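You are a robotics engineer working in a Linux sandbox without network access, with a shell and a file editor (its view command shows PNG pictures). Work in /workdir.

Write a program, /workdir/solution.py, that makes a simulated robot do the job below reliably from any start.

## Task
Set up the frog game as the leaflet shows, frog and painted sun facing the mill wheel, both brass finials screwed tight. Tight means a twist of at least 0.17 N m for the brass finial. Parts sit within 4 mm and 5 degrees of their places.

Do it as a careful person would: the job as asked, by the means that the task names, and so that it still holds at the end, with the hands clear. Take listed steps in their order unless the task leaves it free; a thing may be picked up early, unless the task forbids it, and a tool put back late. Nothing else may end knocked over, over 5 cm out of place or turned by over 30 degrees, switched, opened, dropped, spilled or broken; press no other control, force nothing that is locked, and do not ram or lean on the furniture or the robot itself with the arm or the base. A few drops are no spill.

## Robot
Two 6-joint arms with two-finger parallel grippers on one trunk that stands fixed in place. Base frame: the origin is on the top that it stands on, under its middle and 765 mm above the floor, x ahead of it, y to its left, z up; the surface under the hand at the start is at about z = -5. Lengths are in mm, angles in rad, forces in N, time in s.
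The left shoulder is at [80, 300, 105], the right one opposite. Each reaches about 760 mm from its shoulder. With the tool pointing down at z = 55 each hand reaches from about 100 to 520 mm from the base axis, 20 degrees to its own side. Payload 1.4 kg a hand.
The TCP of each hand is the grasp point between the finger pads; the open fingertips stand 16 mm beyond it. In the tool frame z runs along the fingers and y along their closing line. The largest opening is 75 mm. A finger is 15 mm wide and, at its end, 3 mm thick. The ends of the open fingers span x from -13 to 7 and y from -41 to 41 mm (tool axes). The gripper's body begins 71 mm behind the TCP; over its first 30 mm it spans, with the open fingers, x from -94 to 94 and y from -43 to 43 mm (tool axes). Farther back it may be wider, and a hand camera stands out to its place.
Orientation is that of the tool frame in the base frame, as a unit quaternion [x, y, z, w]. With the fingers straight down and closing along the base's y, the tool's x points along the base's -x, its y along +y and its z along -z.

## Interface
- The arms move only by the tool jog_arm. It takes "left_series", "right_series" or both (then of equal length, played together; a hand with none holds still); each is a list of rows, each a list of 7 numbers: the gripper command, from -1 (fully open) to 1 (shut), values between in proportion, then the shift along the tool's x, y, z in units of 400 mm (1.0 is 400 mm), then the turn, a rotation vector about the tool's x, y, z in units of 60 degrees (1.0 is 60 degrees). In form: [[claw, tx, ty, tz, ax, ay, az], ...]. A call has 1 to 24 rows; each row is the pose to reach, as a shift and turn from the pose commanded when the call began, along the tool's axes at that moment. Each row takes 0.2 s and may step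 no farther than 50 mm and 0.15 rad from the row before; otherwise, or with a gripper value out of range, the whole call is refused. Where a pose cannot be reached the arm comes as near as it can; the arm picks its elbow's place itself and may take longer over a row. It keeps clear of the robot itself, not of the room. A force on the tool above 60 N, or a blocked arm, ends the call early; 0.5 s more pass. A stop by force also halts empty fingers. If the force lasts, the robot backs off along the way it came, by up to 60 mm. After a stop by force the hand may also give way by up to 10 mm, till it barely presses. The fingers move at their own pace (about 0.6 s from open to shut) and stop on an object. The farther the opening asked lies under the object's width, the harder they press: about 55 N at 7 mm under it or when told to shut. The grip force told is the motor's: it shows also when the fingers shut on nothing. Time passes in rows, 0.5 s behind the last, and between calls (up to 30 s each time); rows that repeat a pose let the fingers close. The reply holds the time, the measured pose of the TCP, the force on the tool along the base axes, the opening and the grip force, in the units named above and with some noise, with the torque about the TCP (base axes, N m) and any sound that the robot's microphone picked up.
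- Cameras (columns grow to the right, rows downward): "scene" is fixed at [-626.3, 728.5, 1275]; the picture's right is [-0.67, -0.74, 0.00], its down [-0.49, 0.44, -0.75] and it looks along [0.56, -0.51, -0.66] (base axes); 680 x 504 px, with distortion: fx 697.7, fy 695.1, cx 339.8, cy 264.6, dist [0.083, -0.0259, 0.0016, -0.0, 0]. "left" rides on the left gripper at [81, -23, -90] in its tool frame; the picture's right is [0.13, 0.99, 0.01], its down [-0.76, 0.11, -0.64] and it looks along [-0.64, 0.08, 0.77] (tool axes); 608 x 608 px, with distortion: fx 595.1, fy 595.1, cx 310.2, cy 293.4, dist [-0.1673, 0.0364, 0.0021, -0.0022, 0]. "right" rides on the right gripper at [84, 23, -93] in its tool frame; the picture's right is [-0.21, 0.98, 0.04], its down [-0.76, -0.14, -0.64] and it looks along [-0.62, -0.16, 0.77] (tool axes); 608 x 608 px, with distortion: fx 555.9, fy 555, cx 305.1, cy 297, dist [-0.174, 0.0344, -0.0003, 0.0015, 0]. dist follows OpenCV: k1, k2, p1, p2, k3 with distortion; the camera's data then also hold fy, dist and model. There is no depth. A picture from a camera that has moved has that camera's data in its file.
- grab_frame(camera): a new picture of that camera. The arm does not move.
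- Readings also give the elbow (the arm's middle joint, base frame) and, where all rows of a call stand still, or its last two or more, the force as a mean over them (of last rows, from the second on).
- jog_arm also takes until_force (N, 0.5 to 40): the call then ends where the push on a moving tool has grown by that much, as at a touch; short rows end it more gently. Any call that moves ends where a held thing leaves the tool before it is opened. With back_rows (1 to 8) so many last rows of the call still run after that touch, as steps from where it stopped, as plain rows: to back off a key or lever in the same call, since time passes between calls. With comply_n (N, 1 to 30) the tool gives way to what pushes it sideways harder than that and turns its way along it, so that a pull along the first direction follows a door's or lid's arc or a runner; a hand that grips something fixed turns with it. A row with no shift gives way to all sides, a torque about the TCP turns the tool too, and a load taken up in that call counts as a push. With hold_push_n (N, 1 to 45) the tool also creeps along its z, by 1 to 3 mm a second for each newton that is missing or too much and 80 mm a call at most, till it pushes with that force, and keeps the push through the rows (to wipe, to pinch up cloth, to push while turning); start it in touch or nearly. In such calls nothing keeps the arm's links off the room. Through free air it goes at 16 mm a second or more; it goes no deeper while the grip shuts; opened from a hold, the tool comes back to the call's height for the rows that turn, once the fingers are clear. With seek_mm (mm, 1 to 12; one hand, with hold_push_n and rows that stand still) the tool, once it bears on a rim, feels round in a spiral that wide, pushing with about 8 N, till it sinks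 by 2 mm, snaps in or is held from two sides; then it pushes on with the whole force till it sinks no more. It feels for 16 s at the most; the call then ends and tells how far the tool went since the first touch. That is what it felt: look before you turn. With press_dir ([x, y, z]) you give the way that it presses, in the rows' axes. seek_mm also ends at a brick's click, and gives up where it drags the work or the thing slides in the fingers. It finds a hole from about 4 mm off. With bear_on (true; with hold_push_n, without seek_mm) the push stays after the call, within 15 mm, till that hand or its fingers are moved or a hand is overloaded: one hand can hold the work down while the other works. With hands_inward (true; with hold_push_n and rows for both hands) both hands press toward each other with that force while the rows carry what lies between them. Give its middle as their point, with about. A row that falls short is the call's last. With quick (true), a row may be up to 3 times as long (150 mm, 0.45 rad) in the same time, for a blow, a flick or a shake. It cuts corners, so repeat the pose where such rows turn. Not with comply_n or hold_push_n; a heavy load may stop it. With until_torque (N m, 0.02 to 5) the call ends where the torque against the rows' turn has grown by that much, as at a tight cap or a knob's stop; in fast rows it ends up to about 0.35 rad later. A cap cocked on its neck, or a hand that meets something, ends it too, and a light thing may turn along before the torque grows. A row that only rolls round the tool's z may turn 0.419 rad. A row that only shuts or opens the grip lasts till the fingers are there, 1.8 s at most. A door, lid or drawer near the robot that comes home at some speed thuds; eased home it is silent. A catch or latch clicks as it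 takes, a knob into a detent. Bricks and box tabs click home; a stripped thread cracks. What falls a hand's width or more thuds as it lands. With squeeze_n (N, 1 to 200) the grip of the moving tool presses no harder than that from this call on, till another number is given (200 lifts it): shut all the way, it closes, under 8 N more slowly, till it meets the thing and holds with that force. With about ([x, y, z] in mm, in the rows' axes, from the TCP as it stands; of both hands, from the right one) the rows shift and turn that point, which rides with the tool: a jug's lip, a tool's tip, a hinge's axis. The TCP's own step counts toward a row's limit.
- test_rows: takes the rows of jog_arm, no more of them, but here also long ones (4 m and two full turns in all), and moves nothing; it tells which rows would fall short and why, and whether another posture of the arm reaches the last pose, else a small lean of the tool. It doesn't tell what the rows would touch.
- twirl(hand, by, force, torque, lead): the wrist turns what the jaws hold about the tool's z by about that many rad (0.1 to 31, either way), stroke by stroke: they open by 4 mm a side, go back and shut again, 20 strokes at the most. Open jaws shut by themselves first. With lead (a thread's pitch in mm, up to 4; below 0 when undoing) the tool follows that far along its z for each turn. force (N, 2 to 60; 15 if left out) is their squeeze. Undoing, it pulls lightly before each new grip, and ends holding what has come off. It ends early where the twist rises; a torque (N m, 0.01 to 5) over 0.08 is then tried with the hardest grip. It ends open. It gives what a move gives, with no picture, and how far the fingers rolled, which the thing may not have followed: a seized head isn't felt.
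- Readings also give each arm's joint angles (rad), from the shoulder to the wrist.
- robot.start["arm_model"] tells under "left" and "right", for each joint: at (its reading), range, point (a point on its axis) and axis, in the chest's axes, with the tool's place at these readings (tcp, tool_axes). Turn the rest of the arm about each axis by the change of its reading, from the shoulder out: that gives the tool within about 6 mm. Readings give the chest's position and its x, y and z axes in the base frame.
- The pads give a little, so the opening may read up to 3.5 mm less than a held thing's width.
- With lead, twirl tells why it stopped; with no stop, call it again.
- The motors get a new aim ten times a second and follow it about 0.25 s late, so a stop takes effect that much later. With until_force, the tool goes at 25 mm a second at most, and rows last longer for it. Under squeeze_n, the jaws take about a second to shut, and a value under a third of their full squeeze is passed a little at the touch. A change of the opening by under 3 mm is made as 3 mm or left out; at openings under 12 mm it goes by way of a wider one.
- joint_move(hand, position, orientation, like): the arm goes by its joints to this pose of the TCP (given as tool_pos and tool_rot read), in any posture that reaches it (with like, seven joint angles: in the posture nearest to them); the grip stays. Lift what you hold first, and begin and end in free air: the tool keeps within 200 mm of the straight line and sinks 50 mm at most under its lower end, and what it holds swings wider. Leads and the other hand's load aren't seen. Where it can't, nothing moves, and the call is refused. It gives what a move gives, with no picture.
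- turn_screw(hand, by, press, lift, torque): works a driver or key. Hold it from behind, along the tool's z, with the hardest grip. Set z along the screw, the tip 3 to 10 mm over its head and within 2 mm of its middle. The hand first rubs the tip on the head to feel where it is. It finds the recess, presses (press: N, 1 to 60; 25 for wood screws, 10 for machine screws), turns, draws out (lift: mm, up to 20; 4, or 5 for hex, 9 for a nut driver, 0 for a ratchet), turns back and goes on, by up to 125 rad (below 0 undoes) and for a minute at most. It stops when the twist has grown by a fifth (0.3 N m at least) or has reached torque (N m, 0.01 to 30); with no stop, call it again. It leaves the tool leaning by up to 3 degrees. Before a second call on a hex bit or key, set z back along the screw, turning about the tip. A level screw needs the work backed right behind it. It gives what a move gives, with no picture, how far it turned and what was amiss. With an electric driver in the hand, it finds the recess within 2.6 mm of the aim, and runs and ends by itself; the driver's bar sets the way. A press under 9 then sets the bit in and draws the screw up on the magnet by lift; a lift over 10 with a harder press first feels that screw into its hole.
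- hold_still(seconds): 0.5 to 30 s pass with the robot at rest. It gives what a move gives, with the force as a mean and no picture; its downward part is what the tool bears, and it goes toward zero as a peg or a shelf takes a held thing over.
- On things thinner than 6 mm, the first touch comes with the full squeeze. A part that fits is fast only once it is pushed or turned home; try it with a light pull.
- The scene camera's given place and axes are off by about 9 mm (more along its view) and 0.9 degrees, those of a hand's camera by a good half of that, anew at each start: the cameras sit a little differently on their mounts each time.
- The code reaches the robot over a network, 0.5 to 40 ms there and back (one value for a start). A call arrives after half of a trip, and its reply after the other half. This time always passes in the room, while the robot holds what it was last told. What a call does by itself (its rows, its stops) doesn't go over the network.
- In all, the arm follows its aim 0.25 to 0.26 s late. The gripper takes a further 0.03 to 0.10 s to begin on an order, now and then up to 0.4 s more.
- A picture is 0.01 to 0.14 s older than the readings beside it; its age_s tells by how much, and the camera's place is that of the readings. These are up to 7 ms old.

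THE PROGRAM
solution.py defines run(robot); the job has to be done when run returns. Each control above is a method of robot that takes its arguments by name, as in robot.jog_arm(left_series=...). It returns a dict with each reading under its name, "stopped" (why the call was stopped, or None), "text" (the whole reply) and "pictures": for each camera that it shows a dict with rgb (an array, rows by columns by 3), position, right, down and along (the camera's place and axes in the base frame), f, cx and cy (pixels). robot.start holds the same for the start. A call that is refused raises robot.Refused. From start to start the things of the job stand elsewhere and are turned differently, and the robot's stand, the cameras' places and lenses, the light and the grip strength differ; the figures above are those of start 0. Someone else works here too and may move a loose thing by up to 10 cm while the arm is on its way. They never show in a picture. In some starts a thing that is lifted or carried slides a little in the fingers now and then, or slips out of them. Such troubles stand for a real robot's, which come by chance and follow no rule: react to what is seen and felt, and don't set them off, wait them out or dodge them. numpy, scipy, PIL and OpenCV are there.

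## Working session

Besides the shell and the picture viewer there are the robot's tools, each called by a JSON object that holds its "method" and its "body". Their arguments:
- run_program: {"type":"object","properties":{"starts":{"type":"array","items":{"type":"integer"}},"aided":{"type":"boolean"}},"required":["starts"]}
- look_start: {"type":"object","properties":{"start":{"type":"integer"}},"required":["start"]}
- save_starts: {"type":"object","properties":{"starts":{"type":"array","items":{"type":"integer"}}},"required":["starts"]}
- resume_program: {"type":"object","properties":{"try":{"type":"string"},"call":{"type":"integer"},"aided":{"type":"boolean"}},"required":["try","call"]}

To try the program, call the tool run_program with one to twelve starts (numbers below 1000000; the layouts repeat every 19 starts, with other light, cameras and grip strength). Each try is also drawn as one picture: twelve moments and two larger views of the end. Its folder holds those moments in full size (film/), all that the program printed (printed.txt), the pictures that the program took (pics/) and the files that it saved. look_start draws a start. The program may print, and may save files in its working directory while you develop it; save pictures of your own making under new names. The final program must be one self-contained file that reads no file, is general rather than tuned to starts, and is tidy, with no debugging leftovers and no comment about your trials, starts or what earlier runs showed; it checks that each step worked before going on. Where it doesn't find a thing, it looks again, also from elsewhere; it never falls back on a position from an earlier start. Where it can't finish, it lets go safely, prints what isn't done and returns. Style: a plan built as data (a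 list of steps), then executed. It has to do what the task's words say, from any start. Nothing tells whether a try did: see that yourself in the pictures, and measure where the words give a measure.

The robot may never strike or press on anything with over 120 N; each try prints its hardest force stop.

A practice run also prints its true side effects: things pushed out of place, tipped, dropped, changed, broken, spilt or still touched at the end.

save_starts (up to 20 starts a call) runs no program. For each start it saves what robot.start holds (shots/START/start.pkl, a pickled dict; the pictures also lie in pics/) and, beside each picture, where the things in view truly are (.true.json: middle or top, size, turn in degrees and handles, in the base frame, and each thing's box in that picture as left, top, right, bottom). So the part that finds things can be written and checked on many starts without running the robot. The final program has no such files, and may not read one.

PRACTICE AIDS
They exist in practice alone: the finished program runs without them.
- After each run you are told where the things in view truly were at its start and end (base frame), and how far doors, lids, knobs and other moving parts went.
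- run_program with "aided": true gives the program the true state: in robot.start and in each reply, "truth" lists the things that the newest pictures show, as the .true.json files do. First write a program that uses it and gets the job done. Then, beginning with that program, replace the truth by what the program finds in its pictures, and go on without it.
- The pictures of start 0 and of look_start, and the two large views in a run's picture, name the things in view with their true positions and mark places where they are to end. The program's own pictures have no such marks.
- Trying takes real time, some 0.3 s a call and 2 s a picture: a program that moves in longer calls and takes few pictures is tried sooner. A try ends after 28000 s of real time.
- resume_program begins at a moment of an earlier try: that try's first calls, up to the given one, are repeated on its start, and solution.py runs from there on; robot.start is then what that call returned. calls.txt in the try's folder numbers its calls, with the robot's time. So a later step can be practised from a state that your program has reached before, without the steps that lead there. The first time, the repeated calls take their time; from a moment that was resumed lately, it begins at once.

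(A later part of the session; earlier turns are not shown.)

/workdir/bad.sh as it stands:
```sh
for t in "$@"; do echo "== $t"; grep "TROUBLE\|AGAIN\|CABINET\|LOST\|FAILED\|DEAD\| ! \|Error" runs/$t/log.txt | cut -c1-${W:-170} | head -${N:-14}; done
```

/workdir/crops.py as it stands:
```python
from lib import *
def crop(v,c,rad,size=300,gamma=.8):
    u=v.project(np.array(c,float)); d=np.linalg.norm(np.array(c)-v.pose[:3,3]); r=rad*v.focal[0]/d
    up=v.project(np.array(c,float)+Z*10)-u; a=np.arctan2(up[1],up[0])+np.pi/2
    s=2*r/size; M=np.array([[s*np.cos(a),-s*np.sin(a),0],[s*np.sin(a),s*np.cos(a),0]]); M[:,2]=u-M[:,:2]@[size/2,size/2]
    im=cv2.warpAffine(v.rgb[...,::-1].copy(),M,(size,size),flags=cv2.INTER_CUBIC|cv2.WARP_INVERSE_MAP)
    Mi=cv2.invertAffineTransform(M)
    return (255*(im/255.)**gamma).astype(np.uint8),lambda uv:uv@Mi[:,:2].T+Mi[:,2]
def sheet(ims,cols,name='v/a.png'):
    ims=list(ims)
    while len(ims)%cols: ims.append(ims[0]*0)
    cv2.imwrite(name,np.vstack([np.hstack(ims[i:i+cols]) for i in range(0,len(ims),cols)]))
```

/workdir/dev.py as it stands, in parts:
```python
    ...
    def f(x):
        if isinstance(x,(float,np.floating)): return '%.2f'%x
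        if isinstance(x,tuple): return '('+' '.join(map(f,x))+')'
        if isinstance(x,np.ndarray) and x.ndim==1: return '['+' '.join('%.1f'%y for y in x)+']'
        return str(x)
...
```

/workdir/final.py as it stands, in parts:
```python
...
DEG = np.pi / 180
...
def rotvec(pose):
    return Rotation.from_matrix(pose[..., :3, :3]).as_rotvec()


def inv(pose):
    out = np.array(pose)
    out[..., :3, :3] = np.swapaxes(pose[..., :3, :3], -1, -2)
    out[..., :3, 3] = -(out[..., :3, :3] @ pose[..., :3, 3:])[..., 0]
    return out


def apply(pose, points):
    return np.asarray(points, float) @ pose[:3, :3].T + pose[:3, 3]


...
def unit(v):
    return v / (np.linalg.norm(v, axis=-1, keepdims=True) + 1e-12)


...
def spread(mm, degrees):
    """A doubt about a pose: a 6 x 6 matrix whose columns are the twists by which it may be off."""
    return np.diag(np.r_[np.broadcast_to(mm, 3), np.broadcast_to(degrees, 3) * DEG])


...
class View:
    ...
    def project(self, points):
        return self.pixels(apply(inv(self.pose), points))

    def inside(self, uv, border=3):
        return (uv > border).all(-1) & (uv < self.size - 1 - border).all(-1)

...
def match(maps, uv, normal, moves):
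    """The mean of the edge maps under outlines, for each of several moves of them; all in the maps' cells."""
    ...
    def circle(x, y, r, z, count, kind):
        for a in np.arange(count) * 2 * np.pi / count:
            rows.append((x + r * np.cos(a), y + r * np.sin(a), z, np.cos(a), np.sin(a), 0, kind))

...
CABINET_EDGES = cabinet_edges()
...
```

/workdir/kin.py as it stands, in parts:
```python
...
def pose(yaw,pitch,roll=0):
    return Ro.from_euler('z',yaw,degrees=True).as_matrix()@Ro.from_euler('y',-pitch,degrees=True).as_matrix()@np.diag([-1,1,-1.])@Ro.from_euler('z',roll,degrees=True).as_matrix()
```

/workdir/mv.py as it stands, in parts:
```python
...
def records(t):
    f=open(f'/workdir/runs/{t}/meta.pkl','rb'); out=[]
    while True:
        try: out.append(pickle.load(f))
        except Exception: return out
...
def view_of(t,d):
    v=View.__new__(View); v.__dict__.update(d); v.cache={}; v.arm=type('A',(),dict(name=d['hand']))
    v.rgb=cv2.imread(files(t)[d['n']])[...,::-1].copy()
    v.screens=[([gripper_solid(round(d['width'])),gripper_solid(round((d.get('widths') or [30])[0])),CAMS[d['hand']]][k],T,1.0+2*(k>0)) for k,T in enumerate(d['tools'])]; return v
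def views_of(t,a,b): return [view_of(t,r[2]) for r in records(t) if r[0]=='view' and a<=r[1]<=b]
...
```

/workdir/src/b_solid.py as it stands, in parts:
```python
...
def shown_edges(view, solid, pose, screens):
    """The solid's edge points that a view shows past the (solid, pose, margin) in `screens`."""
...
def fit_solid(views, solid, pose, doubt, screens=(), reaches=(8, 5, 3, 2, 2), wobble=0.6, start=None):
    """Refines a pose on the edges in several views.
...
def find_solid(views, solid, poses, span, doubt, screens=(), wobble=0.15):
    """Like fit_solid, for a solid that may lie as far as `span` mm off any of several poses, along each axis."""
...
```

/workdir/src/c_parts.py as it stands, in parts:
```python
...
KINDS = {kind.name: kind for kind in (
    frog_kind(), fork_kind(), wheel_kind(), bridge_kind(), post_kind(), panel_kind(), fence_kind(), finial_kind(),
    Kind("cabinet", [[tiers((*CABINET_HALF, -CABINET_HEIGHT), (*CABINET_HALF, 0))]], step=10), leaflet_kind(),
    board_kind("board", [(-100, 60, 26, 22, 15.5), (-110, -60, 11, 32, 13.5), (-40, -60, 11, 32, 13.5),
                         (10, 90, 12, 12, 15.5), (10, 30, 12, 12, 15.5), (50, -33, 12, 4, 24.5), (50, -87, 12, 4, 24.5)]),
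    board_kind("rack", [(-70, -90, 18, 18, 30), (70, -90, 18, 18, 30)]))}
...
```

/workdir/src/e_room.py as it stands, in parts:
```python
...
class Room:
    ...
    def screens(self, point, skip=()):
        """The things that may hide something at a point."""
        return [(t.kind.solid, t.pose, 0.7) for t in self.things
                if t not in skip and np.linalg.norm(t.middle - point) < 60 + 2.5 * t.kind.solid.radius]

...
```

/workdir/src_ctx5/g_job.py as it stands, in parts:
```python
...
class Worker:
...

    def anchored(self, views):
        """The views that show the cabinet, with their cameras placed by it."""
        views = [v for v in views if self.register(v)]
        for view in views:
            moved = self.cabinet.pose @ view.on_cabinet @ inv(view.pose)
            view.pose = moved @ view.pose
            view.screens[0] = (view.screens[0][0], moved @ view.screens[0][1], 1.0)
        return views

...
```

```bash
cd /workdir; N=30 W=130 sh bad.sh 057_start114 057_start115 057_start116 057_start118 057_start119 057_start120 057_start121 057_start122; grep -n "found\|step 1[12]" runs/057_start118/log.txt | cut -c1-100 | tail -12
```

```text
== 057_start114
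458 LOST the bridge is not where it was
586 LOST the post is not where it was
709 ! stopped in row 10 (right hand): the held thing left the tool; the commanded pose is now th []
== 057_start115
183 AGAIN the frog has slid in the fingers
692 ! stopped in row 10 (right hand): the held thing left the tool; the commanded pose is now th []
1071 LOST the finial is not where it was
== 057_start116
597 AGAIN the post finds no way into its seat
692 LOST the fence is not where it was
== 057_start118
365 AGAIN the fork has slid in the fingers
792 ! stopped in row 12 (right hand): the held thing left the tool; the commanded pose is now th []
1172 ! stopped in row 6 (right hand): the held thing left the tool; the commanded pose is now the []
1172 LOST the finial has slipped out of the fingers
1292 TROUBLE a finial is not to be found
1414 TROUBLE a finial is not to be found
1535 TROUBLE a finial is not to be found
1656 TROUBLE a finial is not to be found
1782 TROUBLE a finial is not to be found
1893 TROUBLE a finial is not to be found
2013 TROUBLE a finial is not to be found
2137 TROUBLE a finial is not to be found
2253 TROUBLE a finial is not to be found
2367 TROUBLE a finial is not to be found
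2482 TROUBLE a finial is not to be found
2482 FAILED 12 a finial is not to be found
== 057_start119
325 AGAIN the fork finds no way into its seat
== 057_start120
== 057_start121
409 LOST the bridge is not where it was
== 057_start122
413 AGAIN the bridge has slid in the fingers
465 AGAIN the bridge finds no way into its seat
522 AGAIN the bridge finds no way into its seat
586 AGAIN the bridge finds no way into its seat
586 TROUBLE the bridge finds no way into its seat
602 LOST the bridge is not where it was
855 AGAIN the post has slid in the fingers
913 AGAIN the post finds no way into its seat
985 AGAIN the post finds no way into its seat
1048 AGAIN the post finds no way into its seat
1048 TROUBLE the post finds no way into its seat
1197 LOST the fence is not where it was
1294 LOST the fence is not where it was
606:1292 TROUBLE a finial is not to be found
610:1414 TROUBLE a finial is not to be found
614:1535 TROUBLE a finial is not to be found
618:1656 TROUBLE a finial is not to be found
622:1782 TROUBLE a finial is not to be found
626:1893 TROUBLE a finial is not to be found
630:2013 TROUBLE a finial is not to be found
634:2137 TROUBLE a finial is not to be found
638:2253 TROUBLE a finial is not to be found
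642:2367 TROUBLE a finial is not to be found
646:2482 TROUBLE a finial is not to be found
647:2482 FAILED 12 a finial is not to be found
```

```bash
cd /workdir && cat lg.sh mv.py tru.py; sh lg.sh 057_start118 1130 1300 150 | grep -v register | head -30; python3 tru.py 057_start118 finial 1130 1300 | tail -8
```

```text
grep -v "register\| found \|^ \|^$\|^During\|^Trace" runs/$1/log.txt | awk -v a=${2:-0} -v b=${3:-99999} '$1>=a && $1<=b' | cut -c1-${4:-130}
from mfit import *
@functools.cache
def files(t):
    F=sorted(glob.glob(f'/workdir/runs/{t}/pics/*.png'),key=lambda f:int(f.split('/')[-1].split('_')[0])); F=[f for f in F if '/000_' not in f]
    return dict(zip([r[1] for r in records(t) if r[0]=='view'][::-1],F[::-1]))
@functools.cache
def records(t):
    f=open(f'/workdir/runs/{t}/meta.pkl','rb'); out=[]
    while True:
        try: out.append(pickle.load(f))
        except Exception: return out
w0=Worker(Fake(0)); CAMS=dict(left=w0.right.camera_solid,right=w0.left.camera_solid)
def view_of(t,d):
    v=View.__new__(View); v.__dict__.update(d); v.cache={}; v.arm=type('A',(),dict(name=d['hand']))
    v.rgb=cv2.imread(files(t)[d['n']])[...,::-1].copy()
    v.screens=[([gripper_solid(round(d['width'])),gripper_solid(round((d.get('widths') or [30])[0])),CAMS[d['hand']]][k],T,1.0+2*(k>0)) for k,T in enumerate(d['tools'])]; return v
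def views_of(t,a,b): return [view_of(t,r[2]) for r in records(t) if r[0]=='view' and a<=r[1]<=b]
def state_of(t,n):
    w=Worker(Fake(0)); load_state(w,f'/workdir/runs/{t}/s{n}.pkl')
    for a in w.arms: a.motors=a.motor_joints(a.solve(STAND_BY[a.name])[0],0)
    return w
if __name__=='__main__':
    t=sys.argv[1]; size=int(sys.argv[2]); ims=[]; RR=records(t)
    for n in sys.argv[3:]:
        if n[0]=='v': ims+=[upright(v,size) for v in views_of(t,*[int(x) for x in (n[1:].split('-')*2)[:2]])]; continue
        _,_,D,name,pose,slips,score,things=[r for r in RR if r[0]=='fit' and r[1]==int(n)][-1]; S=KINDS[name].solid
        ims+=[draw(view_of(t,d),S,pose,S.radius*1.3+8,size,sl) for d,sl in zip(D,slips)]
    sheet(ims,min(len(ims),1500//size))
from mv import *
t=sys.argv[1]; last={}
a,b=(int(sys.argv[3]),int(sys.argv[4])) if len(sys.argv)>3 else (0,1e9)
for r in records(t):
    if r[0]=='truth' and a<=r[1]<=b:
        for x in r[2]:
            if any(k in x['name'] for k in sys.argv[2].split(',')):
                c=np.array(x['centre']); L=last.setdefault(x['name'],[])
                if all(np.linalg.norm(c-p)>1.5 for p in L[-4:]): L.append(c); print(r[1],x['name'],c,x['yaw'],x['tilt'])
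1133   stroke 31 25.30 0.98 [0.3 0.5 -1.2] [0.1 0.4]
1138   tighten 3 1.56
1139   tighten 5 2.15
1140   tighten 7 2.02
1141   tighten 9 2.58
1147   cabinet (0.69 0.00) [2.5]
1156  examine finial 0.60 490.23 (1.60 0.35) 0.92
1156 ## step 12 finial
1164  examine finial 0.63 523.78 (0.77 0.02) 1.61
1164  move None 5.30 0 the left finial, screwed tight
1167  take finial 25 0.73 164.82 [-0.1 -0.2 -0.2]
1169   shut 25.00 [-0.4 0.5 -0.6]
1170   lift 0 [-2.8 1.5 -6.8]
1171   weight 1.24 25.00
1172 ! stopped in row 6 (right hand): the held thing left the tool; the commanded pose is now the []
1172 LOST the finial has slipped out of the fingers
1197 survey 8 804 [43.0 0.0 0.0 0.0]
1243 survey 17 455 [132.0 12.0 1.0 2.0]
1292 survey 20 565 [152.0 110.0 56.0 43.0]
1292 TROUBLE a finial is not to be found
1147 brass finial [ 460. -547.   13.] 83.0 92
1147 brass finial [ 468. -464.  178.] 104.0 0
1177 brass finial [ 434. -575.   16.] 31.0 119
```

```bash
cd /workdir && cat mfit.py | head -60; cat > t85.py <<'EOF'
from mv import *
t='057_start118'; V=views_of(t,1173,1243); P=np.array([434,-575,16.])
ims=[]
for v in V:
    uv=v.project(P)
    if v.inside(uv,20):
        d=np.linalg.norm(v.pose[:3,3]-P); r=int(45*570/d); im=cv2.getRectSubPix(v.rgb,(2*r,2*r),tuple(uv)); ims.append(cv2.resize(im,(240,240),interpolation=cv2.INTER_CUBIC))
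sheet(ims[:12],6)
EOF
python3 t85.py
```

```text
from crops import *
def draw(v,solid,pose,rad,size=300,slip=(0,0),screens=(),c=None,col=(0,255,0)):
    im,f=crop(v,apply(pose,solid.middle) if c is None else c,rad,size)
    idx,uv,n,w=shown_edges(v,solid,pose,[*screens,*v.screens])
    for p in f(uv+slip): cv2.circle(im,tuple((p*8).astype(int)),4,col,-1,cv2.LINE_AA,3)
    return im
def bundle(build,p0,sig,groups,reaches=(10,8,6,4,3,3,2,2,2),wobble=.6,step=1.5,verbose=True):
    """groups: list of dict(views,pose,doubt,screens). fits shape params + poses + slips"""
    names=list(p0); p=np.array([p0[k] for k in names],float); pz=p.copy(); sg=np.array([sig.get(k,sig['*']) for k in names]); P=len(p)
    B=lambda p:build(type('P',(),dict(zip(names,p))))
    for g in groups: g['free']=np.zeros(6); g['slips']=np.zeros((len(g['views']),2)); g['p0']=g['pose']
    N=P+sum(6+2*len(g['views']) for g in groups)
    for reach in reaches:
        S=Solid(B(p),step); dC=np.stack([(np.vstack(B(p+e*sg*1e-3))-S.corners)/1e-3 for e in np.eye(P)],-1)
        rows=[]; o=P; now=[(p-pz)/sg]
        offsets=np.arange(-np.ceil(reach/.7)-1,np.ceil(reach/.7)+1.1)*.7
        for g in groups:
            placed=g['pose']=g['p0']@twist(g['doubt']@g['free']); now+=[g['free'],g['slips'].ravel()]; g['px']=[]
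            for k,v in enumerate(g['views']):
                sc=wobble*v.focal[0]/np.linalg.norm(v.pose[:3,3]-placed[:3,3]); g['px'].append(sc*g['slips'][k])
                idx,uv,n,w=shown_edges(v,S,placed,[*g.get('screens',()),*v.screens])
                if len(idx)<4: continue
                st=edge_profiles(v,uv+sc*g['slips'][k],n,offsets)
                f,h,_=peak(st,offsets,np.exp(-.9*(offsets/reach)**2)/np.sqrt(st+.02))
                seen=inv(v.pose)@placed
                gr=pose_jacobian(v,apply(seen,S.points[idx]),n)[:,:3]@seen[:3,:3]
                J=np.zeros((len(idx),N)); e=S.edges[idx]; u=e[:,2,None,None]
                J[:,:P]=np.einsum('ni,nip->np',gr,(1-u)*dC[e[:,0].astype(int)]+u*dC[e[:,1].astype(int)])
                J[:,o:o+6]=np.c_[gr,np.cross(S.points[idx],gr)]@g['doubt']; J[:,o+6+2*k:o+8+2*k]=sc*n
                rows.append((J,f,w,np.clip((h-v.grain)/(2*v.grain),0,1)))
            o+=6+2*len(g['views'])
        J,f,w,t=(np.concatenate(r) for r in zip(*rows)); now=np.concatenate(now); d=np.zeros(N)
        for _ in range(4):
            pull=w*t/(1+(3*(J@d-f)/reach)**2)/reach
            info=(J.T*pull)@J+np.eye(N); d=np.linalg.solve(info,(J.T*pull)@f-now)
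        p=p+d[:P]*sg; o=P
        for g in groups:
            g['free']=g['free']+d[o:o+6]; n=2*len(g['views']); g['slips']=g['slips']+d[o+6:o+6+n].reshape(-1,2); o+=6+n
    sd=np.sqrt(np.diag(np.linalg.inv(info)))[:P]*sg
    if verbose: print('score %.2f'%((w*t*np.exp(-.5*((J@d-f)/.9)**2)).sum()/w.sum()),', '.join('%s=%.2f(%.2f)'%a for a in zip(names,p,sd)))
    return dict(zip(names,p.round(2).tolist())),Solid(B(p),step)
def show(S,groups,rad,size=300): return [draw(v,S,g['pose'],rad,size,px,g.get('screens',())) for g in groups for v,px in zip(g['views'],g['px'])]
def D(*a): return np.diag(np.array(a,float)*[1,1,1,DEG,DEG,DEG])
def fingers(w):
    f=np.array([(x,w/2+y*t,z) for x,z,t in((7,15,3),(-13,15,3),(-55,-35,16),(-94,-52,30),(7,-52,30),(7,-25,12)) for y in(0,1)],float)
    return mirrored(f,Y)+[block((-94,7),(-68,68),(-85,-56))]
```

View /workdir/v/a.png

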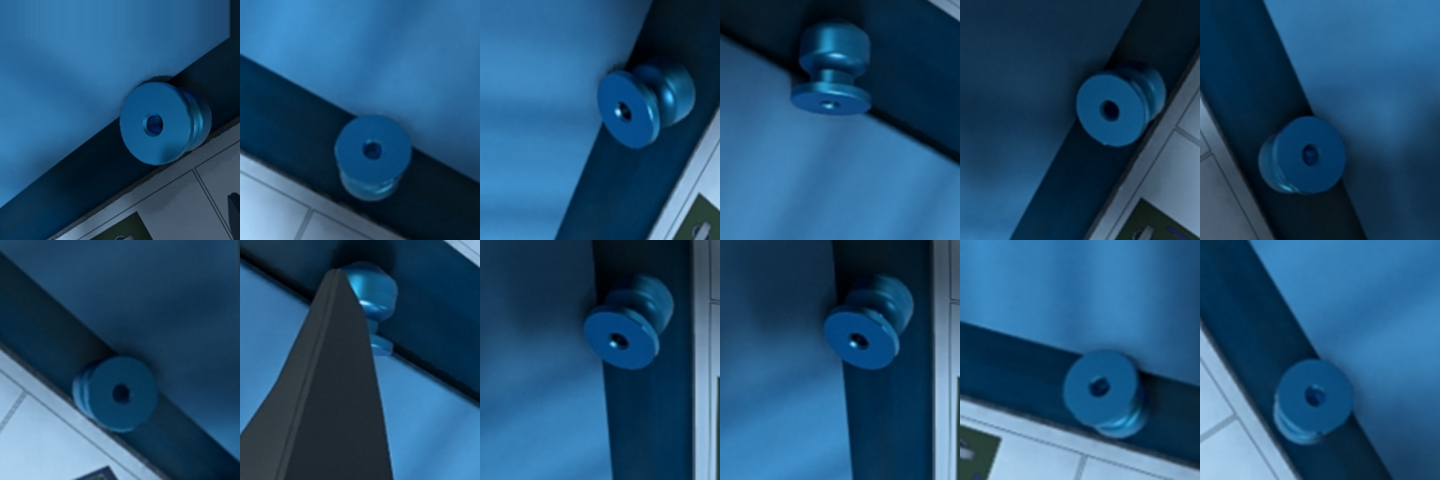

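```bash
cd /workdir && grep "fingers\|calibrated" runs/057_start122/log.txt | head -4; sh lg.sh 057_start122 395 525 140
```

```text
28 fingers left 0.78 [-5.7 2.7 2.8] [-0.6 -0.5 0.0]
63 fingers right 0.82 [2.7 -1.0 2.2] [-0.2 -0.1 0.1]
64 calibrated 24 0.48 9.03
413 AGAIN the bridge has slid in the fingers
399  take bridge 58 0.83 300.90 [0.3 -0.2 -2.0]
401   shut 57.70 [-1.7 1.5 -1.5]
402   lift 0 [0.3 -1.5 -3.7]
403   weight 0.04 57.70
403 ## held
412   cabinet (1.70 0.00) (1.25 0.00) [6.0 6.0]
413    locate 3 [0.1, 0.1, 1.5] 0.49 492 [-1.0 -0.0 1.7] [-0.4 4.3 -0.4] 2.22
413    locate 8 [0.1, 0.1, 1.5] 0.50 503 [-0.3 -0.3 1.0] [-0.8 2.4 -2.2] 3.23
413    locate 15 [0.1, 0.1, 1.5] 0.53 499 [-1.3 -0.1 -1.6] [0.5 3.8 -4.4] 10.21
413    locate 15 [0.1, 0.1, 1.5] 0.67 504 [-0.2 -0.8 -1.5] [0.7 0.8 -8.4] 10.14
413 AGAIN the bridge has slid in the fingers
422   cabinet (1.73 0.00) (0.74 0.00) [6.0 6.0]
423    locate 3 [0.1, 0.1, 1.5] 0.72 552 [0.1 0.7 0.3] [-0.5 0.2 0.0] 10.94
432    locate 1 [1.5, 0.1] 0.41 384 [0.3 -0.8 -0.1] [-0.0 0.1 -0.1] 1.29
432    locate 8 [1.5, 0.1] 0.72 388 [-0.9 0.9 0.7] [-0.5 -0.7 -0.2] 10.58
432   hover [-0.1 -0.0 1.6] [-0.1 -0.9 0.2]
436   dip [4.5 -0.9 1.5]
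437   shaken [3.9 -0.9 1.3]
438   shaken [4.6 -0.7 1.2]
439   shaken [4.8 -0.2 1.0]
440   shaken [4.1 -1.3 1.3]
441   shaken [3.4 -0.4 1.3]
447    locate 1 [1.5, 0.1] 0.37 391 [-0.5 0.2 0.0] [0.0 -0.0 0.0] 1.31
447    locate 8 [1.5, 0.1] 0.74 395 [-0.2 -0.3 -0.1] [0.3 0.3 0.3] 10.48
447   hover [-0.6 -0.5 -0.2] [0.3 0.5 -0.6]
451    locate 1 [1.5, 0.1] 0.41 391 [-0.3 -0.9 0.3] [-0.0 0.2 -0.0] 3.63
451    locate 8 [1.5, 0.1] 0.75 391 [-0.3 -1.0 0.2] [-0.1 -0.3 -0.0] 8.58
451   hover [-0.7 -1.3 0.6] [-0.1 -0.1 -0.1]
455    locate 1 [1.5, 0.1] 0.35 392 [0.2 0.8 0.2] [-0.0 -0.1 0.0] 3.27
455    locate 8 [1.5, 0.1] 0.74 394 [0.2 0.5 -0.0] [0.1 0.1 0.1] 10.15
455   hover [-0.3 0.1 -0.4] [0.1 0.2 -0.3]
459   dip [4.8 0.1 1.3]
460   shaken [5.0 0.6 0.8]
461   shaken [5.2 -0.0 1.1]
462   shaken [4.6 0.3 0.8]
463   shaken [5.2 -1.3 1.1]
464   shaken [4.9 0.2 1.2]
465 AGAIN the bridge finds no way into its seat
474   cabinet (1.44 0.00) (1.03 0.00) [6.0 6.0]
475    locate 3 [0.1, 0.1, 1.5] 0.70 555 [0.6 -2.1 -0.8] [0.5 0.7 0.5] 10.77
484    locate 1 [1.5, 0.1] 0.47 382 [0.0 0.3 0.6] [0.0 0.1 0.0] 4.82
484    locate 8 [1.5, 0.1] 0.72 390 [-0.9 1.2 1.1] [-0.1 -0.7 -0.1] 6.91
484   hover [-0.6 1.7 -0.7] [0.1 -0.2 -0.2]
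487    locate 1 [1.5, 0.1] 0.72 396 [0.1 -0.9 0.0] [-0.0 0.0 0.0] 5.96
487   hover [0.5 -0.7 -0.0] [0.2 -0.0 -0.1]
491    locate 1 [1.5, 0.1] 0.73 392 [-0.3 0.0 0.2] [0.0 0.0 0.0] 4.83
491   hover [-0.8 -0.2 -0.1] [-0.2 0.1 0.1]
494    locate 1 [1.5, 0.1] 0.73 392 [0.5 0.6 0.2] [0.0 -0.0 0.0] 4.83
494   hover [1.0 0.8 -0.3] [-0.0 0.2 0.1]
497    locate 1 [1.5, 0.1] 0.74 392 [0.1 -0.1 0.0] [0.0 -0.1 0.0] 4.59
497   hover [0.3 0.4 0.8] [0.1 -0.1 0.1]
501   dip [6.2 -1.2 1.5]
502   shaken [5.8 -0.7 1.4]
503   shaken [5.3 -1.0 1.3]
504   shaken [4.6 -0.6 1.1]
505   shaken [5.2 -0.8 1.3]
506   shaken [4.2 0.0 1.3]
512    locate 1 [1.5, 0.1] 0.71 395 [0.1 -0.1 -0.0] [0.0 0.1 0.0] 5.77
512   hover [0.2 -0.5 -0.8] [0.1 0.1 0.1]
516   dip [5.2 -1.2 1.1]
517   shaken [4.1 -0.9 1.0]
518   shaken [5.3 -0.5 0.9]
519   shaken [4.1 0.2 0.9]
520   shaken [5.8 -1.2 1.3]
521   shaken [4.7 0.4 1.1]
522 AGAIN the bridge finds no way into its seat
```

```bash
cd /workdir && python3 mv.py 057_start122 370 423 455 497; sh lg.sh 057_start122 840 915 140; grep register runs/057_start122/log.txt | awk '$1>=420 && $1<=456' | cut -c1-80
```

```text
843  take post 26 0.89 439.09 [-1.1 -1.7 0.6]
845   shut 25.20 [0.0 0.1 -1.9]
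846   lift 0 [-0.6 -0.1 -1.4]
847   weight 0.51 25.20
847 ## held
854   cabinet (1.47 0.00) (1.69 0.00) [6.0 6.0]
855    locate 3 [0.1, 0.1, 1.5] 0.64 1452 [7.8 -2.3 -2.8] [-1.0 0.6 -0.9] 9.84
855 AGAIN the post has slid in the fingers
865   cabinet (1.76 0.00) (1.22 0.00) [6.0 6.0]
866    locate 3 [0.1, 0.1, 1.5] 0.69 1101 [-3.5 1.5 1.3] [0.0 0.6 0.2] 4.94
875    locate 1 [1.5, 0.1] 0.76 960 [-1.6 1.5 0.1] [0.0 0.1 0.1] 4.49
875   hover [-1.1 2.2 -0.7] [0.2 -0.0 -0.2]
880    locate 1 [1.5, 0.1] 0.76 950 [-0.7 0.0 1.0] [0.1 -0.1 0.0] 1.95
880   hover [-1.3 0.3 -0.4] [-0.0 -0.2 0.0]
883    locate 1 [1.5, 0.1] 0.76 958 [0.2 0.0 -0.2] [0.0 -0.0 0.0] 1.81
883   hover [0.4 -0.0 -1.3] [0.1 -0.1 0.0]
887   dip [1.4 -0.2 1.0]
888   shaken [2.6 -0.6 0.8]
889   shaken [2.4 -0.9 1.0]
890   shaken [2.8 0.5 0.6]
891   shaken [4.1 -1.4 1.0]
892   shaken [3.6 -1.4 1.1]
899    locate 1 [1.5, 0.1] 0.76 955 [0.6 -0.1 -0.3] [-0.0 0.1 -0.0] 2.33
899   hover [2.1 -0.4 0.6] [0.0 -0.2 0.0]
903    locate 1 [1.5, 0.1] 0.76 954 [0.1 -0.4 -0.0] [-0.0 0.0 0.0] 1.51
903   hover [-0.1 0.1 0.1] [0.1 0.1 -0.2]
907   dip [1.3 0.9 0.0]
908   shaken [2.7 1.8 0.2]
909   shaken [3.4 1.4 0.6]
910   shaken [2.5 1.3 0.2]
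911   shaken [3.0 -0.8 0.7]
912   shaken [3.5 -0.3 0.2]
913 AGAIN the post finds no way into its seat
422     register left False 349 380 [0.3 -0.5 0.4]
423     register right False 0 0 [-0.0 0.0 0.0]
432     register right False 0 0 [-0.0 0.0 -0.0]
432     register left False 315 351 [-0.1 -0.8 1.3]
447     register right False 0 0 [-0.0 0.0 0.0]
447     register left False 312 348 [-0.1 -0.8 1.3]
451     register right False 0 0 [-0.0 0.0 -0.0]
451     register left False 314 351 [-0.2 -0.8 1.3]
455     register right False 0 0 [-0.0 0.0 0.0]
455     register left False 312 350 [-0.1 -0.8 1.3]
```

View /workdir/v/a.png

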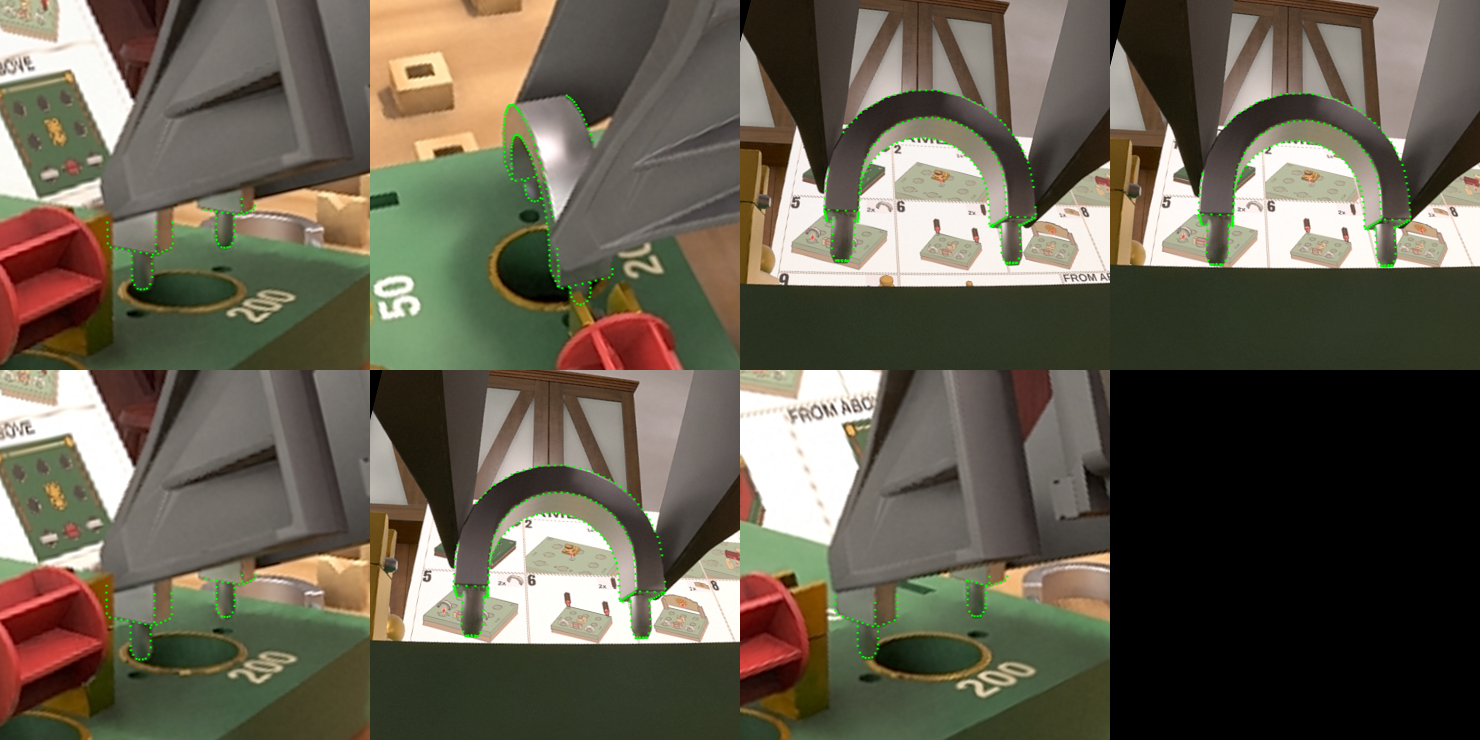

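```bash
cd /workdir && cat > t86.py <<'EOF'
from mv import *
t=sys.argv[1]; ims=[]
for n in sys.argv[2:]:
    _,_,D,name,pose,slips,score,things=[r for r in records(t) if r[0]=='fit' and r[1]==int(n)][-1]; K=KINDS[name]; cab=things[0][1]
    rel=inv(cab)@pose; print(n,rel[:3,3],rotvec(rel)/DEG,slips.ravel())
    for d,sl in zip(D,slips):
        if d['hand']!='left': continue
        v=view_of(t,d); im,f=crop(v,apply(pose,-K.depth*Z),45,490)
        idx,uv,nn,w=shown_edges(v,K.solid,pose,v.screens)
        for p in f(uv+sl): cv2.circle(im,tuple((p*8).astype(int)),4,(0,255,0),-1,cv2.LINE_AA,3)
        for p in f(v.project(apply(cab,CABINET_EDGES[0]))): cv2.circle(im,tuple((p*8).astype(int)),6,(255,0,255),-1,cv2.LINE_AA,3)
        ims.append(im); print('   eye',apply(inv(cab),v.pose[:3,3]))
sheet(ims,3)
EOF
python3 t86.py 057_start122 455 497 866 883 903
```

```text
455 [-86.2  -79.46  17.57] [ -0.07   0.18 -90.29] [-10.15   8.34   0.03   0.01]
   eye [-261.41  210.07  114.7 ]
497 [-84.68 -79.62  18.81] [  0.2   -0.   -89.93] [-4.57  4.59  0.07  0.02]
   eye [-304.98  163.21  129.52]
866 [108.82 123.22  37.13] [0.03 0.55 0.02] [ 0.02 -0.01 -0.01 -0.03  4.94  1.32]
   eye [-150.84  485.24  157.81]
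   eye [-286.77  189.89  258.48]
883 [110.41 124.95  32.68] [ 0.08 -0.08  0.  ] [-1.81 -1.16  0.04 -0.01]
   eye [-150.15  485.25  157.22]
903 [108.94 124.84  34.06] [ 0.12  0.05 -0.23] [-1.51 -0.68  0.03 -0.02]
   eye [-150.16  485.2   157.17]
```

View /workdir/v/a.png

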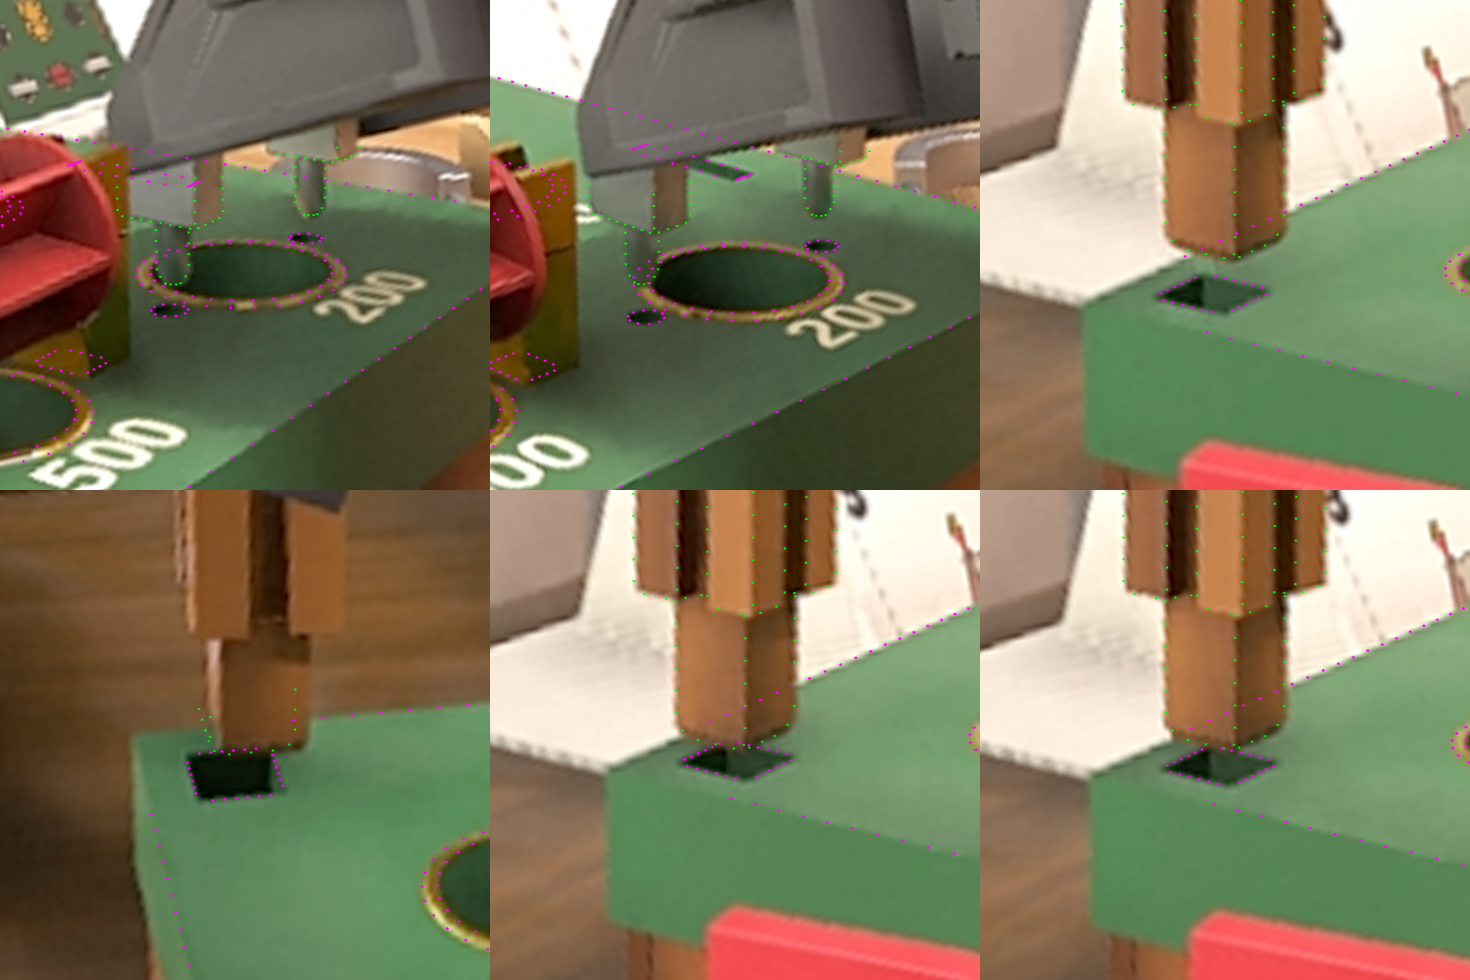

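```bash
cd /workdir && cat > t87.py <<'EOF'
from mv import *
import re
def events(t):
    L=[l.split() for l in open(f'/workdir/runs/{t}/log.txt') if re.match(r'\d+ +(locate|dip|lowered|AGAIN|hover|ends|slide|## |examine)',l)]
    raw=[l for l in open(f'/workdir/runs/{t}/log.txt') if re.match(r'\d+ +(locate|dip|lowered|AGAIN|hover|ends|slide|## |examine)',l)]
    out=[];cur=None
    for l in raw:
        w=l.split(); n=int(w[0])
        if w[1]=='locate':
            wob=eval(l[l.index('['):l.index(']')+1])
            if len(wob)==3:
                if not cur or cur['n']!=n: cur=dict(n=n,wob=wob,dips=0,end='ok',hov=[]); out.append(cur)
        elif cur and w[1]=='dip': cur['dips']+=1
        elif cur and w[1]=='hover' and not cur['dips']: cur['hov'].append(n)
        elif cur and w[1]=='AGAIN': cur['end']='slid' if 'slid' in l else 'noway' if 'no way' in l else 'other'; cur=None
        elif w[1] in('##','examine','lowered'): cur=None
    return out
def fit_at(t,n,which=None):
    R=[r for r in records(t) if r[0]=='fit' and r[1]==n]
    return max(R,key=lambda r:r[6]-0.08*R.index(r)*0) if which is None else R[which]
if __name__=='__main__':
    for t in sys.argv[1:]:
        for e in events(t):
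            if not e['dips']: continue
            R=[r for r in records(t) if r[0]=='fit' and r[1]==e['n']]; r=R[int(np.argmax([x[6] for x in R]))]
            _,_,D,name,pose,slips,score,things=r; K=KINDS[name]
            bad='' if e['dips']==1 else 'SECOND' if e['end']=='ok' else 'NOWAY'
            if e['wob'][2]<1: print(t[2:],e['n'],name,'anchored',bad); continue
            V=[view_of(t,d) for d in D[:2]]
            for v in V: v.screens=v.screens[:2]
            mid=apply(pose,K.solid.middle); scr=[(KINDS[k].solid,p,0.7) for k,p in things if np.linalg.norm(apply(p,KINDS[k].solid.middle)-mid)>15]
            f0=fit_solid(V,K.solid,pose,spread(0.05,0.05),scr,(2,),0.1); f=find_solid(V,K.solid,pose,6,spread(2,0.1),scr,0.1)
            eyes=[unit(v.pose[:3,3]-mid) for v in V]
            print(t[2:],e['n'],name,'slip %.1f'%np.abs(slips).max(),'w %.2f->%.2f'%(f0.score,f.score),int(f.shown),'d %.1f'%np.linalg.norm(f.pose[:3,3]-pose[:3,3]),'ang %d'%(np.arccos(eyes[0]@eyes[1])/DEG),bad,flush=True)
EOF
(python3 t87.py 057_start114 057_start115 057_start116 057_start118 054_start90 054_start96 054_start97 054_start98 > v/o1.txt 2>&1 &  python3 t87.py 057_start119 057_start120 057_start121 057_start122 054_start110 054_start113 054_start87 053_start92 > v/o2.txt 2>&1; wait); cat v/o1.txt v/o2.txt > v/o.txt; wc -l v/o.txt; grep -c anchored v/o.txt; grep "SECOND\|NOWAY" v/o.txt; echo; awk '$10>0.9' v/o.txt | grep -v "SECOND\|NOWAY"
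```

```text
255 v/o.txt
182
7_start116 554 post slip 3.5 w 0.82->0.83 1007 d 0.3 ang 48 NOWAY
4_start97 577 post slip 2.7 w 0.90->0.89 897 d 0.4 ang 34 NOWAY
7_start119 287 fork anchored NOWAY
7_start122 195 frog anchored SECOND
7_start122 423 bridge slip 10.9 w 0.84->0.85 258 d 0.2 ang 49 NOWAY
7_start122 475 bridge slip 10.8 w 0.80->0.83 268 d 0.3 ang 54 NOWAY
7_start122 532 bridge slip 9.7 w 0.81->0.83 252 d 0.3 ang 47 NOWAY
7_start122 866 post slip 4.9 w 0.63->0.74 985 d 3.0 ang 44 NOWAY
7_start122 923 post slip 4.1 w 0.59->0.73 986 d 4.9 ang 45 NOWAY
7_start122 995 post slip 6.1 w 0.62->0.74 978 d 3.6 ang 44 NOWAY
4_start110 290 fork anchored NOWAY
4_start110 334 fork anchored NOWAY
3_start92 234 fork anchored NOWAY
3_start92 286 fork anchored NOWAY
3_start92 340 fork anchored NOWAY

7_start118 713 post slip 2.9 w 0.74->0.83 1139 d 7.1 ang 42 
4_start90 526 bridge slip 3.0 w 0.75->0.76 316 d 1.2 ang 13 
7_start121 545 bridge slip 1.6 w 0.79->0.80 265 d 1.2 ang 21 
```

```bash
cd /workdir && sh lg.sh 057_start119 270 360 120 | grep -v shaken; cat > t88.py <<'EOF'
from mv import *
ims=[]
for a in sys.argv[1:]:
    if '_' in a: t=a; continue
    n=a
    _,_,D,name,pose,slips,score,things=[r for r in records(t) if r[0]=='fit' and r[1]==int(n)][-1]; K=KINDS[name]; cab=things[0][1]
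    rel=inv(cab)@pose; print(n,rel[:3,3],rotvec(rel)/DEG,slips.ravel())
    for d,sl in zip(D,slips):
        v=view_of(t,d); im,f=crop(v,apply(pose,-0.3*K.depth*Z),30,370)
        idx,uv,nn,w=shown_edges(v,K.solid,pose,v.screens[:2])
        for p in f(uv+sl): cv2.circle(im,tuple((p*8).astype(int)),4,(0,255,0),-1,cv2.LINE_AA,3)
        for p in f(v.project(apply(cab,CABINET_EDGES[0]))): cv2.circle(im,tuple((p*8).astype(int)),6,(255,0,255),-1,cv2.LINE_AA,3)
        ims.append(im)
sheet(ims,4)
EOF
```

```text
272  examine fork 0.72 374.75 (1.97 0.04) 2.07
272  move 0 0.49 0 the left mill fork
275  take fork 12 0.80 115.43 [0.5 -0.2 0.3]
277   shut 11.60 [0.8 0.1 1.4]
278   lift 0 [-1.0 0.2 -3.5]
279   weight 0.79 11.60
279 ## held
286   cabinet (0.62 0.00) (0.59 0.00) [6.0 6.0]
287    locate 3 [0.1, 0.1, 0.1] 0.72 243 [-0.5 0.4 1.6] [0.2 -0.6 0.1] 0.03
293    locate 1 [0.1, 0.1] 0.69 188 [-0.2 0.7 -0.2] [0.0 -0.1 0.0] 0.07
293    locate 8 [0.1, 0.1] 0.69 190 [-0.4 0.6 -0.5] [0.0 0.4 0.2] 0.14
293    locate 8 [0.1, 0.1] 0.69 192 [-0.1 0.2 -0.9] [0.5 0.6 4.6] 0.05
293   hover [-0.5 0.7 -0.3] [-0.0 0.0 0.0]
298    locate 1 [0.1, 0.1] 0.68 192 [0.4 -0.8 -0.3] [0.0 0.1 0.0] 0.05
298    locate 8 [0.1, 0.1] 0.70 188 [0.6 -0.9 -0.6] [0.0 0.9 0.6] 0.05
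298    locate 8 [0.1, 0.1] 0.72 187 [0.6 -1.0 -0.7] [0.2 0.9 1.6] 0.04
298   hover [0.6 -0.7 0.1] [-0.0 0.2 -0.1]
301    locate 1 [0.1, 0.1] 0.71 189 [0.2 0.6 0.1] [0.0 0.2 0.0] 0.09
301    locate 8 [0.1, 0.1] 0.72 189 [0.3 0.5 -0.1] [0.0 0.5 0.3] 0.06
301    locate 8 [0.1, 0.1] 0.73 189 [0.3 0.4 -0.2] [0.2 0.5 1.4] 0.04
301   hover [0.1 0.1 -0.4] [0.1 0.2 -0.1]
305   dip [2.2 0.6 0.3]
315    locate 1 [0.1, 0.1] 0.71 192 [0.6 -0.8 -0.2] [-0.0 0.2 0.0] 0.05
315    locate 8 [0.1, 0.1] 0.73 193 [0.7 -0.8 -0.5] [0.1 -0.4 0.2] 0.01
315    locate 8 [0.1, 0.1] 0.73 187 [0.8 -1.3 -0.7] [0.3 0.6 4.6] 0.03
315   hover [0.3 -0.3 0.1] [0.1 0.3 0.1]
319   dip [1.2 0.3 -0.2]
325 AGAIN the fork finds no way into its seat
333   cabinet (1.19 0.00) (0.91 0.00) [6.0 6.0]
334    locate 3 [0.1, 0.1, 0.1] 0.72 248 [0.6 0.5 0.6] [0.0 -0.3 0.1] 0.05
342    locate 1 [0.1, 0.1] 0.69 194 [0.2 -0.7 0.1] [-0.0 -0.2 0.0] 0.07
342    locate 8 [0.1, 0.1] 0.69 187 [0.4 -0.8 -0.4] [0.0 0.3 0.5] 0.02
342    locate 8 [0.1, 0.1] 0.70 187 [0.6 -1.2 -0.9] [0.5 0.7 4.5] 0.04
342   hover [-0.2 -1.3 0.4] [0.0 -0.1 -0.1]
347    locate 1 [0.1, 0.1] 0.68 190 [0.1 1.4 -0.4] [0.0 0.3 0.0] 0.08
347    locate 8 [0.1, 0.1] 0.71 197 [0.0 1.4 -0.7] [0.2 -0.1 0.2] 0.09
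347    locate 8 [0.1, 0.1] 0.71 190 [0.1 1.3 -0.8] [0.1 0.8 1.6] 0.05
347   hover [-0.8 1.7 -1.3] [0.0 0.3 0.1]
350    locate 1 [0.1, 0.1] 0.67 187 [0.6 -0.4 0.1] [-0.0 0.0 0.0] 0.02
350    locate 8 [0.1, 0.1] 0.69 184 [0.5 -0.4 0.6] [-0.1 2.1 0.3] 0.06
350    locate 8 [0.1, 0.1] 0.70 190 [0.8 -0.9 -0.3] [0.3 0.6 5.3] 0.04
350   hover [0.4 0.2 0.7] [-0.0 0.1 0.1]
354   dip [0.1 0.2 -6.3]
356   lowered 1 [-0.1 0.1 0.1] [0.2 -0.4 0.1]
```

```bash
cd /workdir && sh lg.sh 057_start118 705 735 120; cat > t89.py <<'EOF'
from t87 import *
for t in sys.argv[1:]:
    for e in events(t):
        if not e['dips'] or e['wob'][2]<1: continue
        def get(n):
            R=[r for r in records(t) if r[0]=='fit' and r[1]==n]; r=R[0]
            for x in R[1:]:
                if x[6]>r[6]+0.09: r=x
            V=[view_of(t,d) for d in r[2]]
            for v in V: v.screens=v.screens[:2]
            return r,V
        (_,_,D,name,pose,slips,score,things),V=get(e['n']); K=KINDS[name]
        mid=apply(pose,K.solid.middle); scr=[(KINDS[k].solid,p,0.7) for k,p in things if np.linalg.norm(apply(p,KINDS[k].solid.middle)-mid)>15]
        f0=fit_solid(V[:2],K.solid,pose,spread(0.5,0.1),scr,(3,2,2),0.1); f=find_solid(V[:2],K.solid,pose,6,spread(2,0.1),scr,0.1)
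        P=(f if f.weight>f0.weight+0.05 else f0).pose; eye=V[2].pose; ws=[]
        for n in e['hov']:
            r,V=get(n)
            if V[0].on_cabinet is not None or np.abs(r[5][0]).max()<0.15: ws.append('A'); break
            P=V[0].pose@inv(eye)@P; eye=V[0].pose
            f=find_solid(V[1:],K.solid,P,1,spread(0.5,0.2),scr,0.1); P=f.pose; ws.append('%.2f'%f.weight)
        tip=-min(K.depth,28)*Z*(name not in('panel','fence','finial'))
        print(t[2:],e['n'],name,'%.1f'%np.linalg.norm((apply(P,tip)-apply(r[4],tip))[:2]),' '.join(ws),'' if e['dips']==1 else e['end'],flush=True)
EOF
(python3 t89.py 057_start114 057_start115 057_start116 057_start118 054_start90 054_start96 054_start97 054_start98 > v/o1.txt 2>&1 &  python3 t89.py 057_start119 057_start120 057_start121 057_start122 054_start110 054_start113 054_start87 053_start92 > v/o2.txt 2>&1; wait); cat v/o1.txt v/o2.txt | sed 's/_start/_/' | sort -k4 -n -r | awk '{printf "%s; ", $0}'
```

```text
705   lift 0 [-1.3 -0.4 -1.1]
706   weight 0.35 25.00
706 ## held
712   cabinet (1.11 0.00) (4.13 0.01) [6.0 6.0]
713    locate 3 [0.1, 0.1, 1.5] 0.74 1356 [-0.5 0.3 -3.2] [-0.5 -1.5 -0.4] 2.90
721    locate 1 [1.5, 0.1] 0.76 879 [-0.7 0.8 -0.3] [-0.0 0.1 -0.0] 1.58
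721   hover [-1.0 0.7 -1.2] [-0.0 0.1 0.3]
724    locate 1 [1.5, 0.1] 0.77 877 [0.3 0.1 -0.8] [-0.0 -0.0 -0.0] 1.06
724   hover [-0.0 0.1 -1.1] [0.0 -0.0 0.3]
728   dip [-0.0 0.1 -7.2]
734   lowered 4 [-0.7 -0.8 4.9] [0.0 -0.3 0.3]
7_122 995 post 5.2 0.85 0.83 0.85 0.85 noway; 7_122 866 post 4.9 0.84 0.85 0.84 noway; 7_122 923 post 3.9 0.85 0.85 0.86 noway; 7_120 877 fence 3.3 A ; 7_122 532 bridge 2.0 0.60 0.57 0.64 0.63 0.62 noway; 7_122 475 bridge 1.9 0.62 0.63 0.63 0.64 0.64 noway; 7_122 423 bridge 1.9 0.60 noway; 4_113 627 post 1.8 0.80 0.78 0.80 0.80 0.82 ; 7_114 628 post 1.6 0.85 0.85 0.85 ; 7_116 554 post 1.5 0.84 0.86 0.86 noway; 7_115 839 fence 1.5 0.79 0.81 0.78 0.80 ; 7_118 713 post 1.4 0.85 0.85 ; 7_119 669 panel 1.3 0.76 0.79 0.78 0.79 0.78 ; 4_97 511 post 1.2 0.81 0.81 0.82 0.81 0.81 ; 4_87 856 fence 1.2 0.78 0.79 0.79 0.79 ; 3_92 809 panel 1.2 0.81 0.83 0.83 0.83 0.83 ; 7_116 606 post 1.1 0.80 ; 7_114 550 post 1.0 0.80 0.78 0.79 ; 4_97 577 post 1.0 0.82 0.83 0.83 noway; 7_121 545 bridge 0.9 0.56 ; 7_114 687 panel 0.9 0.81 0.83 ; 7_116 502 post 0.8 0.80 0.80 ; 4_90 409 bridge 0.8 0.57 0.58 ; 3_92 755 post 0.8 0.86 ; 7_121 642 post 0.7 0.84 0.85 ; 4_97 630 post 0.7 0.83 0.83 0.84 0.84 0.84 ; 4_87 612 panel 0.7 0.83 0.83 ; 7_114 867 fence 0.6 0.77 0.79 0.77 ; 7_114 502 bridge 0.6 0.60 ; 3_92 706 post 0.6 0.81 ; 3_92 594 bridge 0.6 0.65 ; 7_122 803 post 0.5 0.83 0.84 ; 7_120 578 post 0.5 0.81 0.85 0.81 0.81 ; 7_120 533 bridge 0.5 0.56 ; 4_97 885 fence 0.5 0.76 0.75 0.75 0.77 ; 4_97 412 bridge 0.5 0.37 0.43 0.39 ; 7_121 693 panel 0.4 0.73 0.74 0.73 0.73 ; 7_120 636 post 0.4 0.88 0.89 0.87 0.88 ; 7_119 553 post 0.4 0.78 0.77 0.81 0.81 0.78 ; 4_96 775 fence 0.4 0.76 ; 4_87 502 post 0.4 0.82 0.83 ; 4_113 818 fence 0.4 0.76 ; 7_115 519 bridge 0.3 0.49 ; 7_115 442 bridge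 0.3 0.59 0.58 0.59 0.57 0.58 ; 4_98 467 bridge 0.3 0.57 ; 4_96 700 panel 0.3 0.81 ; 4_96 603 post 0.3 0.80 0.82 ; 4_90 622 post 0.3 0.78 0.78 ; 4_90 526 bridge 0.3 0.61 0.62 ; 4_87 552 post 0.3 0.87 ; 4_113 737 panel 0.3 0.73 0.73 0.72 ; 4_113 565 bridge 0.3 0.56 0.55 0.55 0.51 ; 3_92 980 fence 0.3 0.75 ; 7_119 846 fence 0.2 0.71 0.72 0.69 ; 7_119 618 post 0.2 0.83 ; 7_118 651 post 0.2 0.83 0.83 0.82 0.83 0.84 ; 7_118 510 bridge 0.2 0.64 0.67 ; 7_115 569 post 0.2 0.75 ; 7_114 426 bridge 0.2 0.66 0.66 ; 4_98 562 post 0.2 0.79 0.79 ; 4_96 858 fence 0.2 0.71 ; 4_96 652 post 0.2 0.83 ; 4_87 404 bridge 0.2 0.43 0.43 0.42 ; 4_110 655 post 0.2 0.80 ; 7_122 668 bridge 0.1 0.58 0.60 0.58 ; 7_122 1083 post 0.1 0.87 ; 7_121 592 post 0.1 0.74 0.75 ; 7_115 618 post 0.1 0.85 ; 4_98 511 post 0.1 0.80 0.80 ; 4_90 574 post 0.1 0.76 ; 4_113 450 bridge 0.1 0.51 0.51 0.51 ; 4_110 607 post 0.1 0.75 ; 4_113 690 post 0.0 0.86 ; 
```

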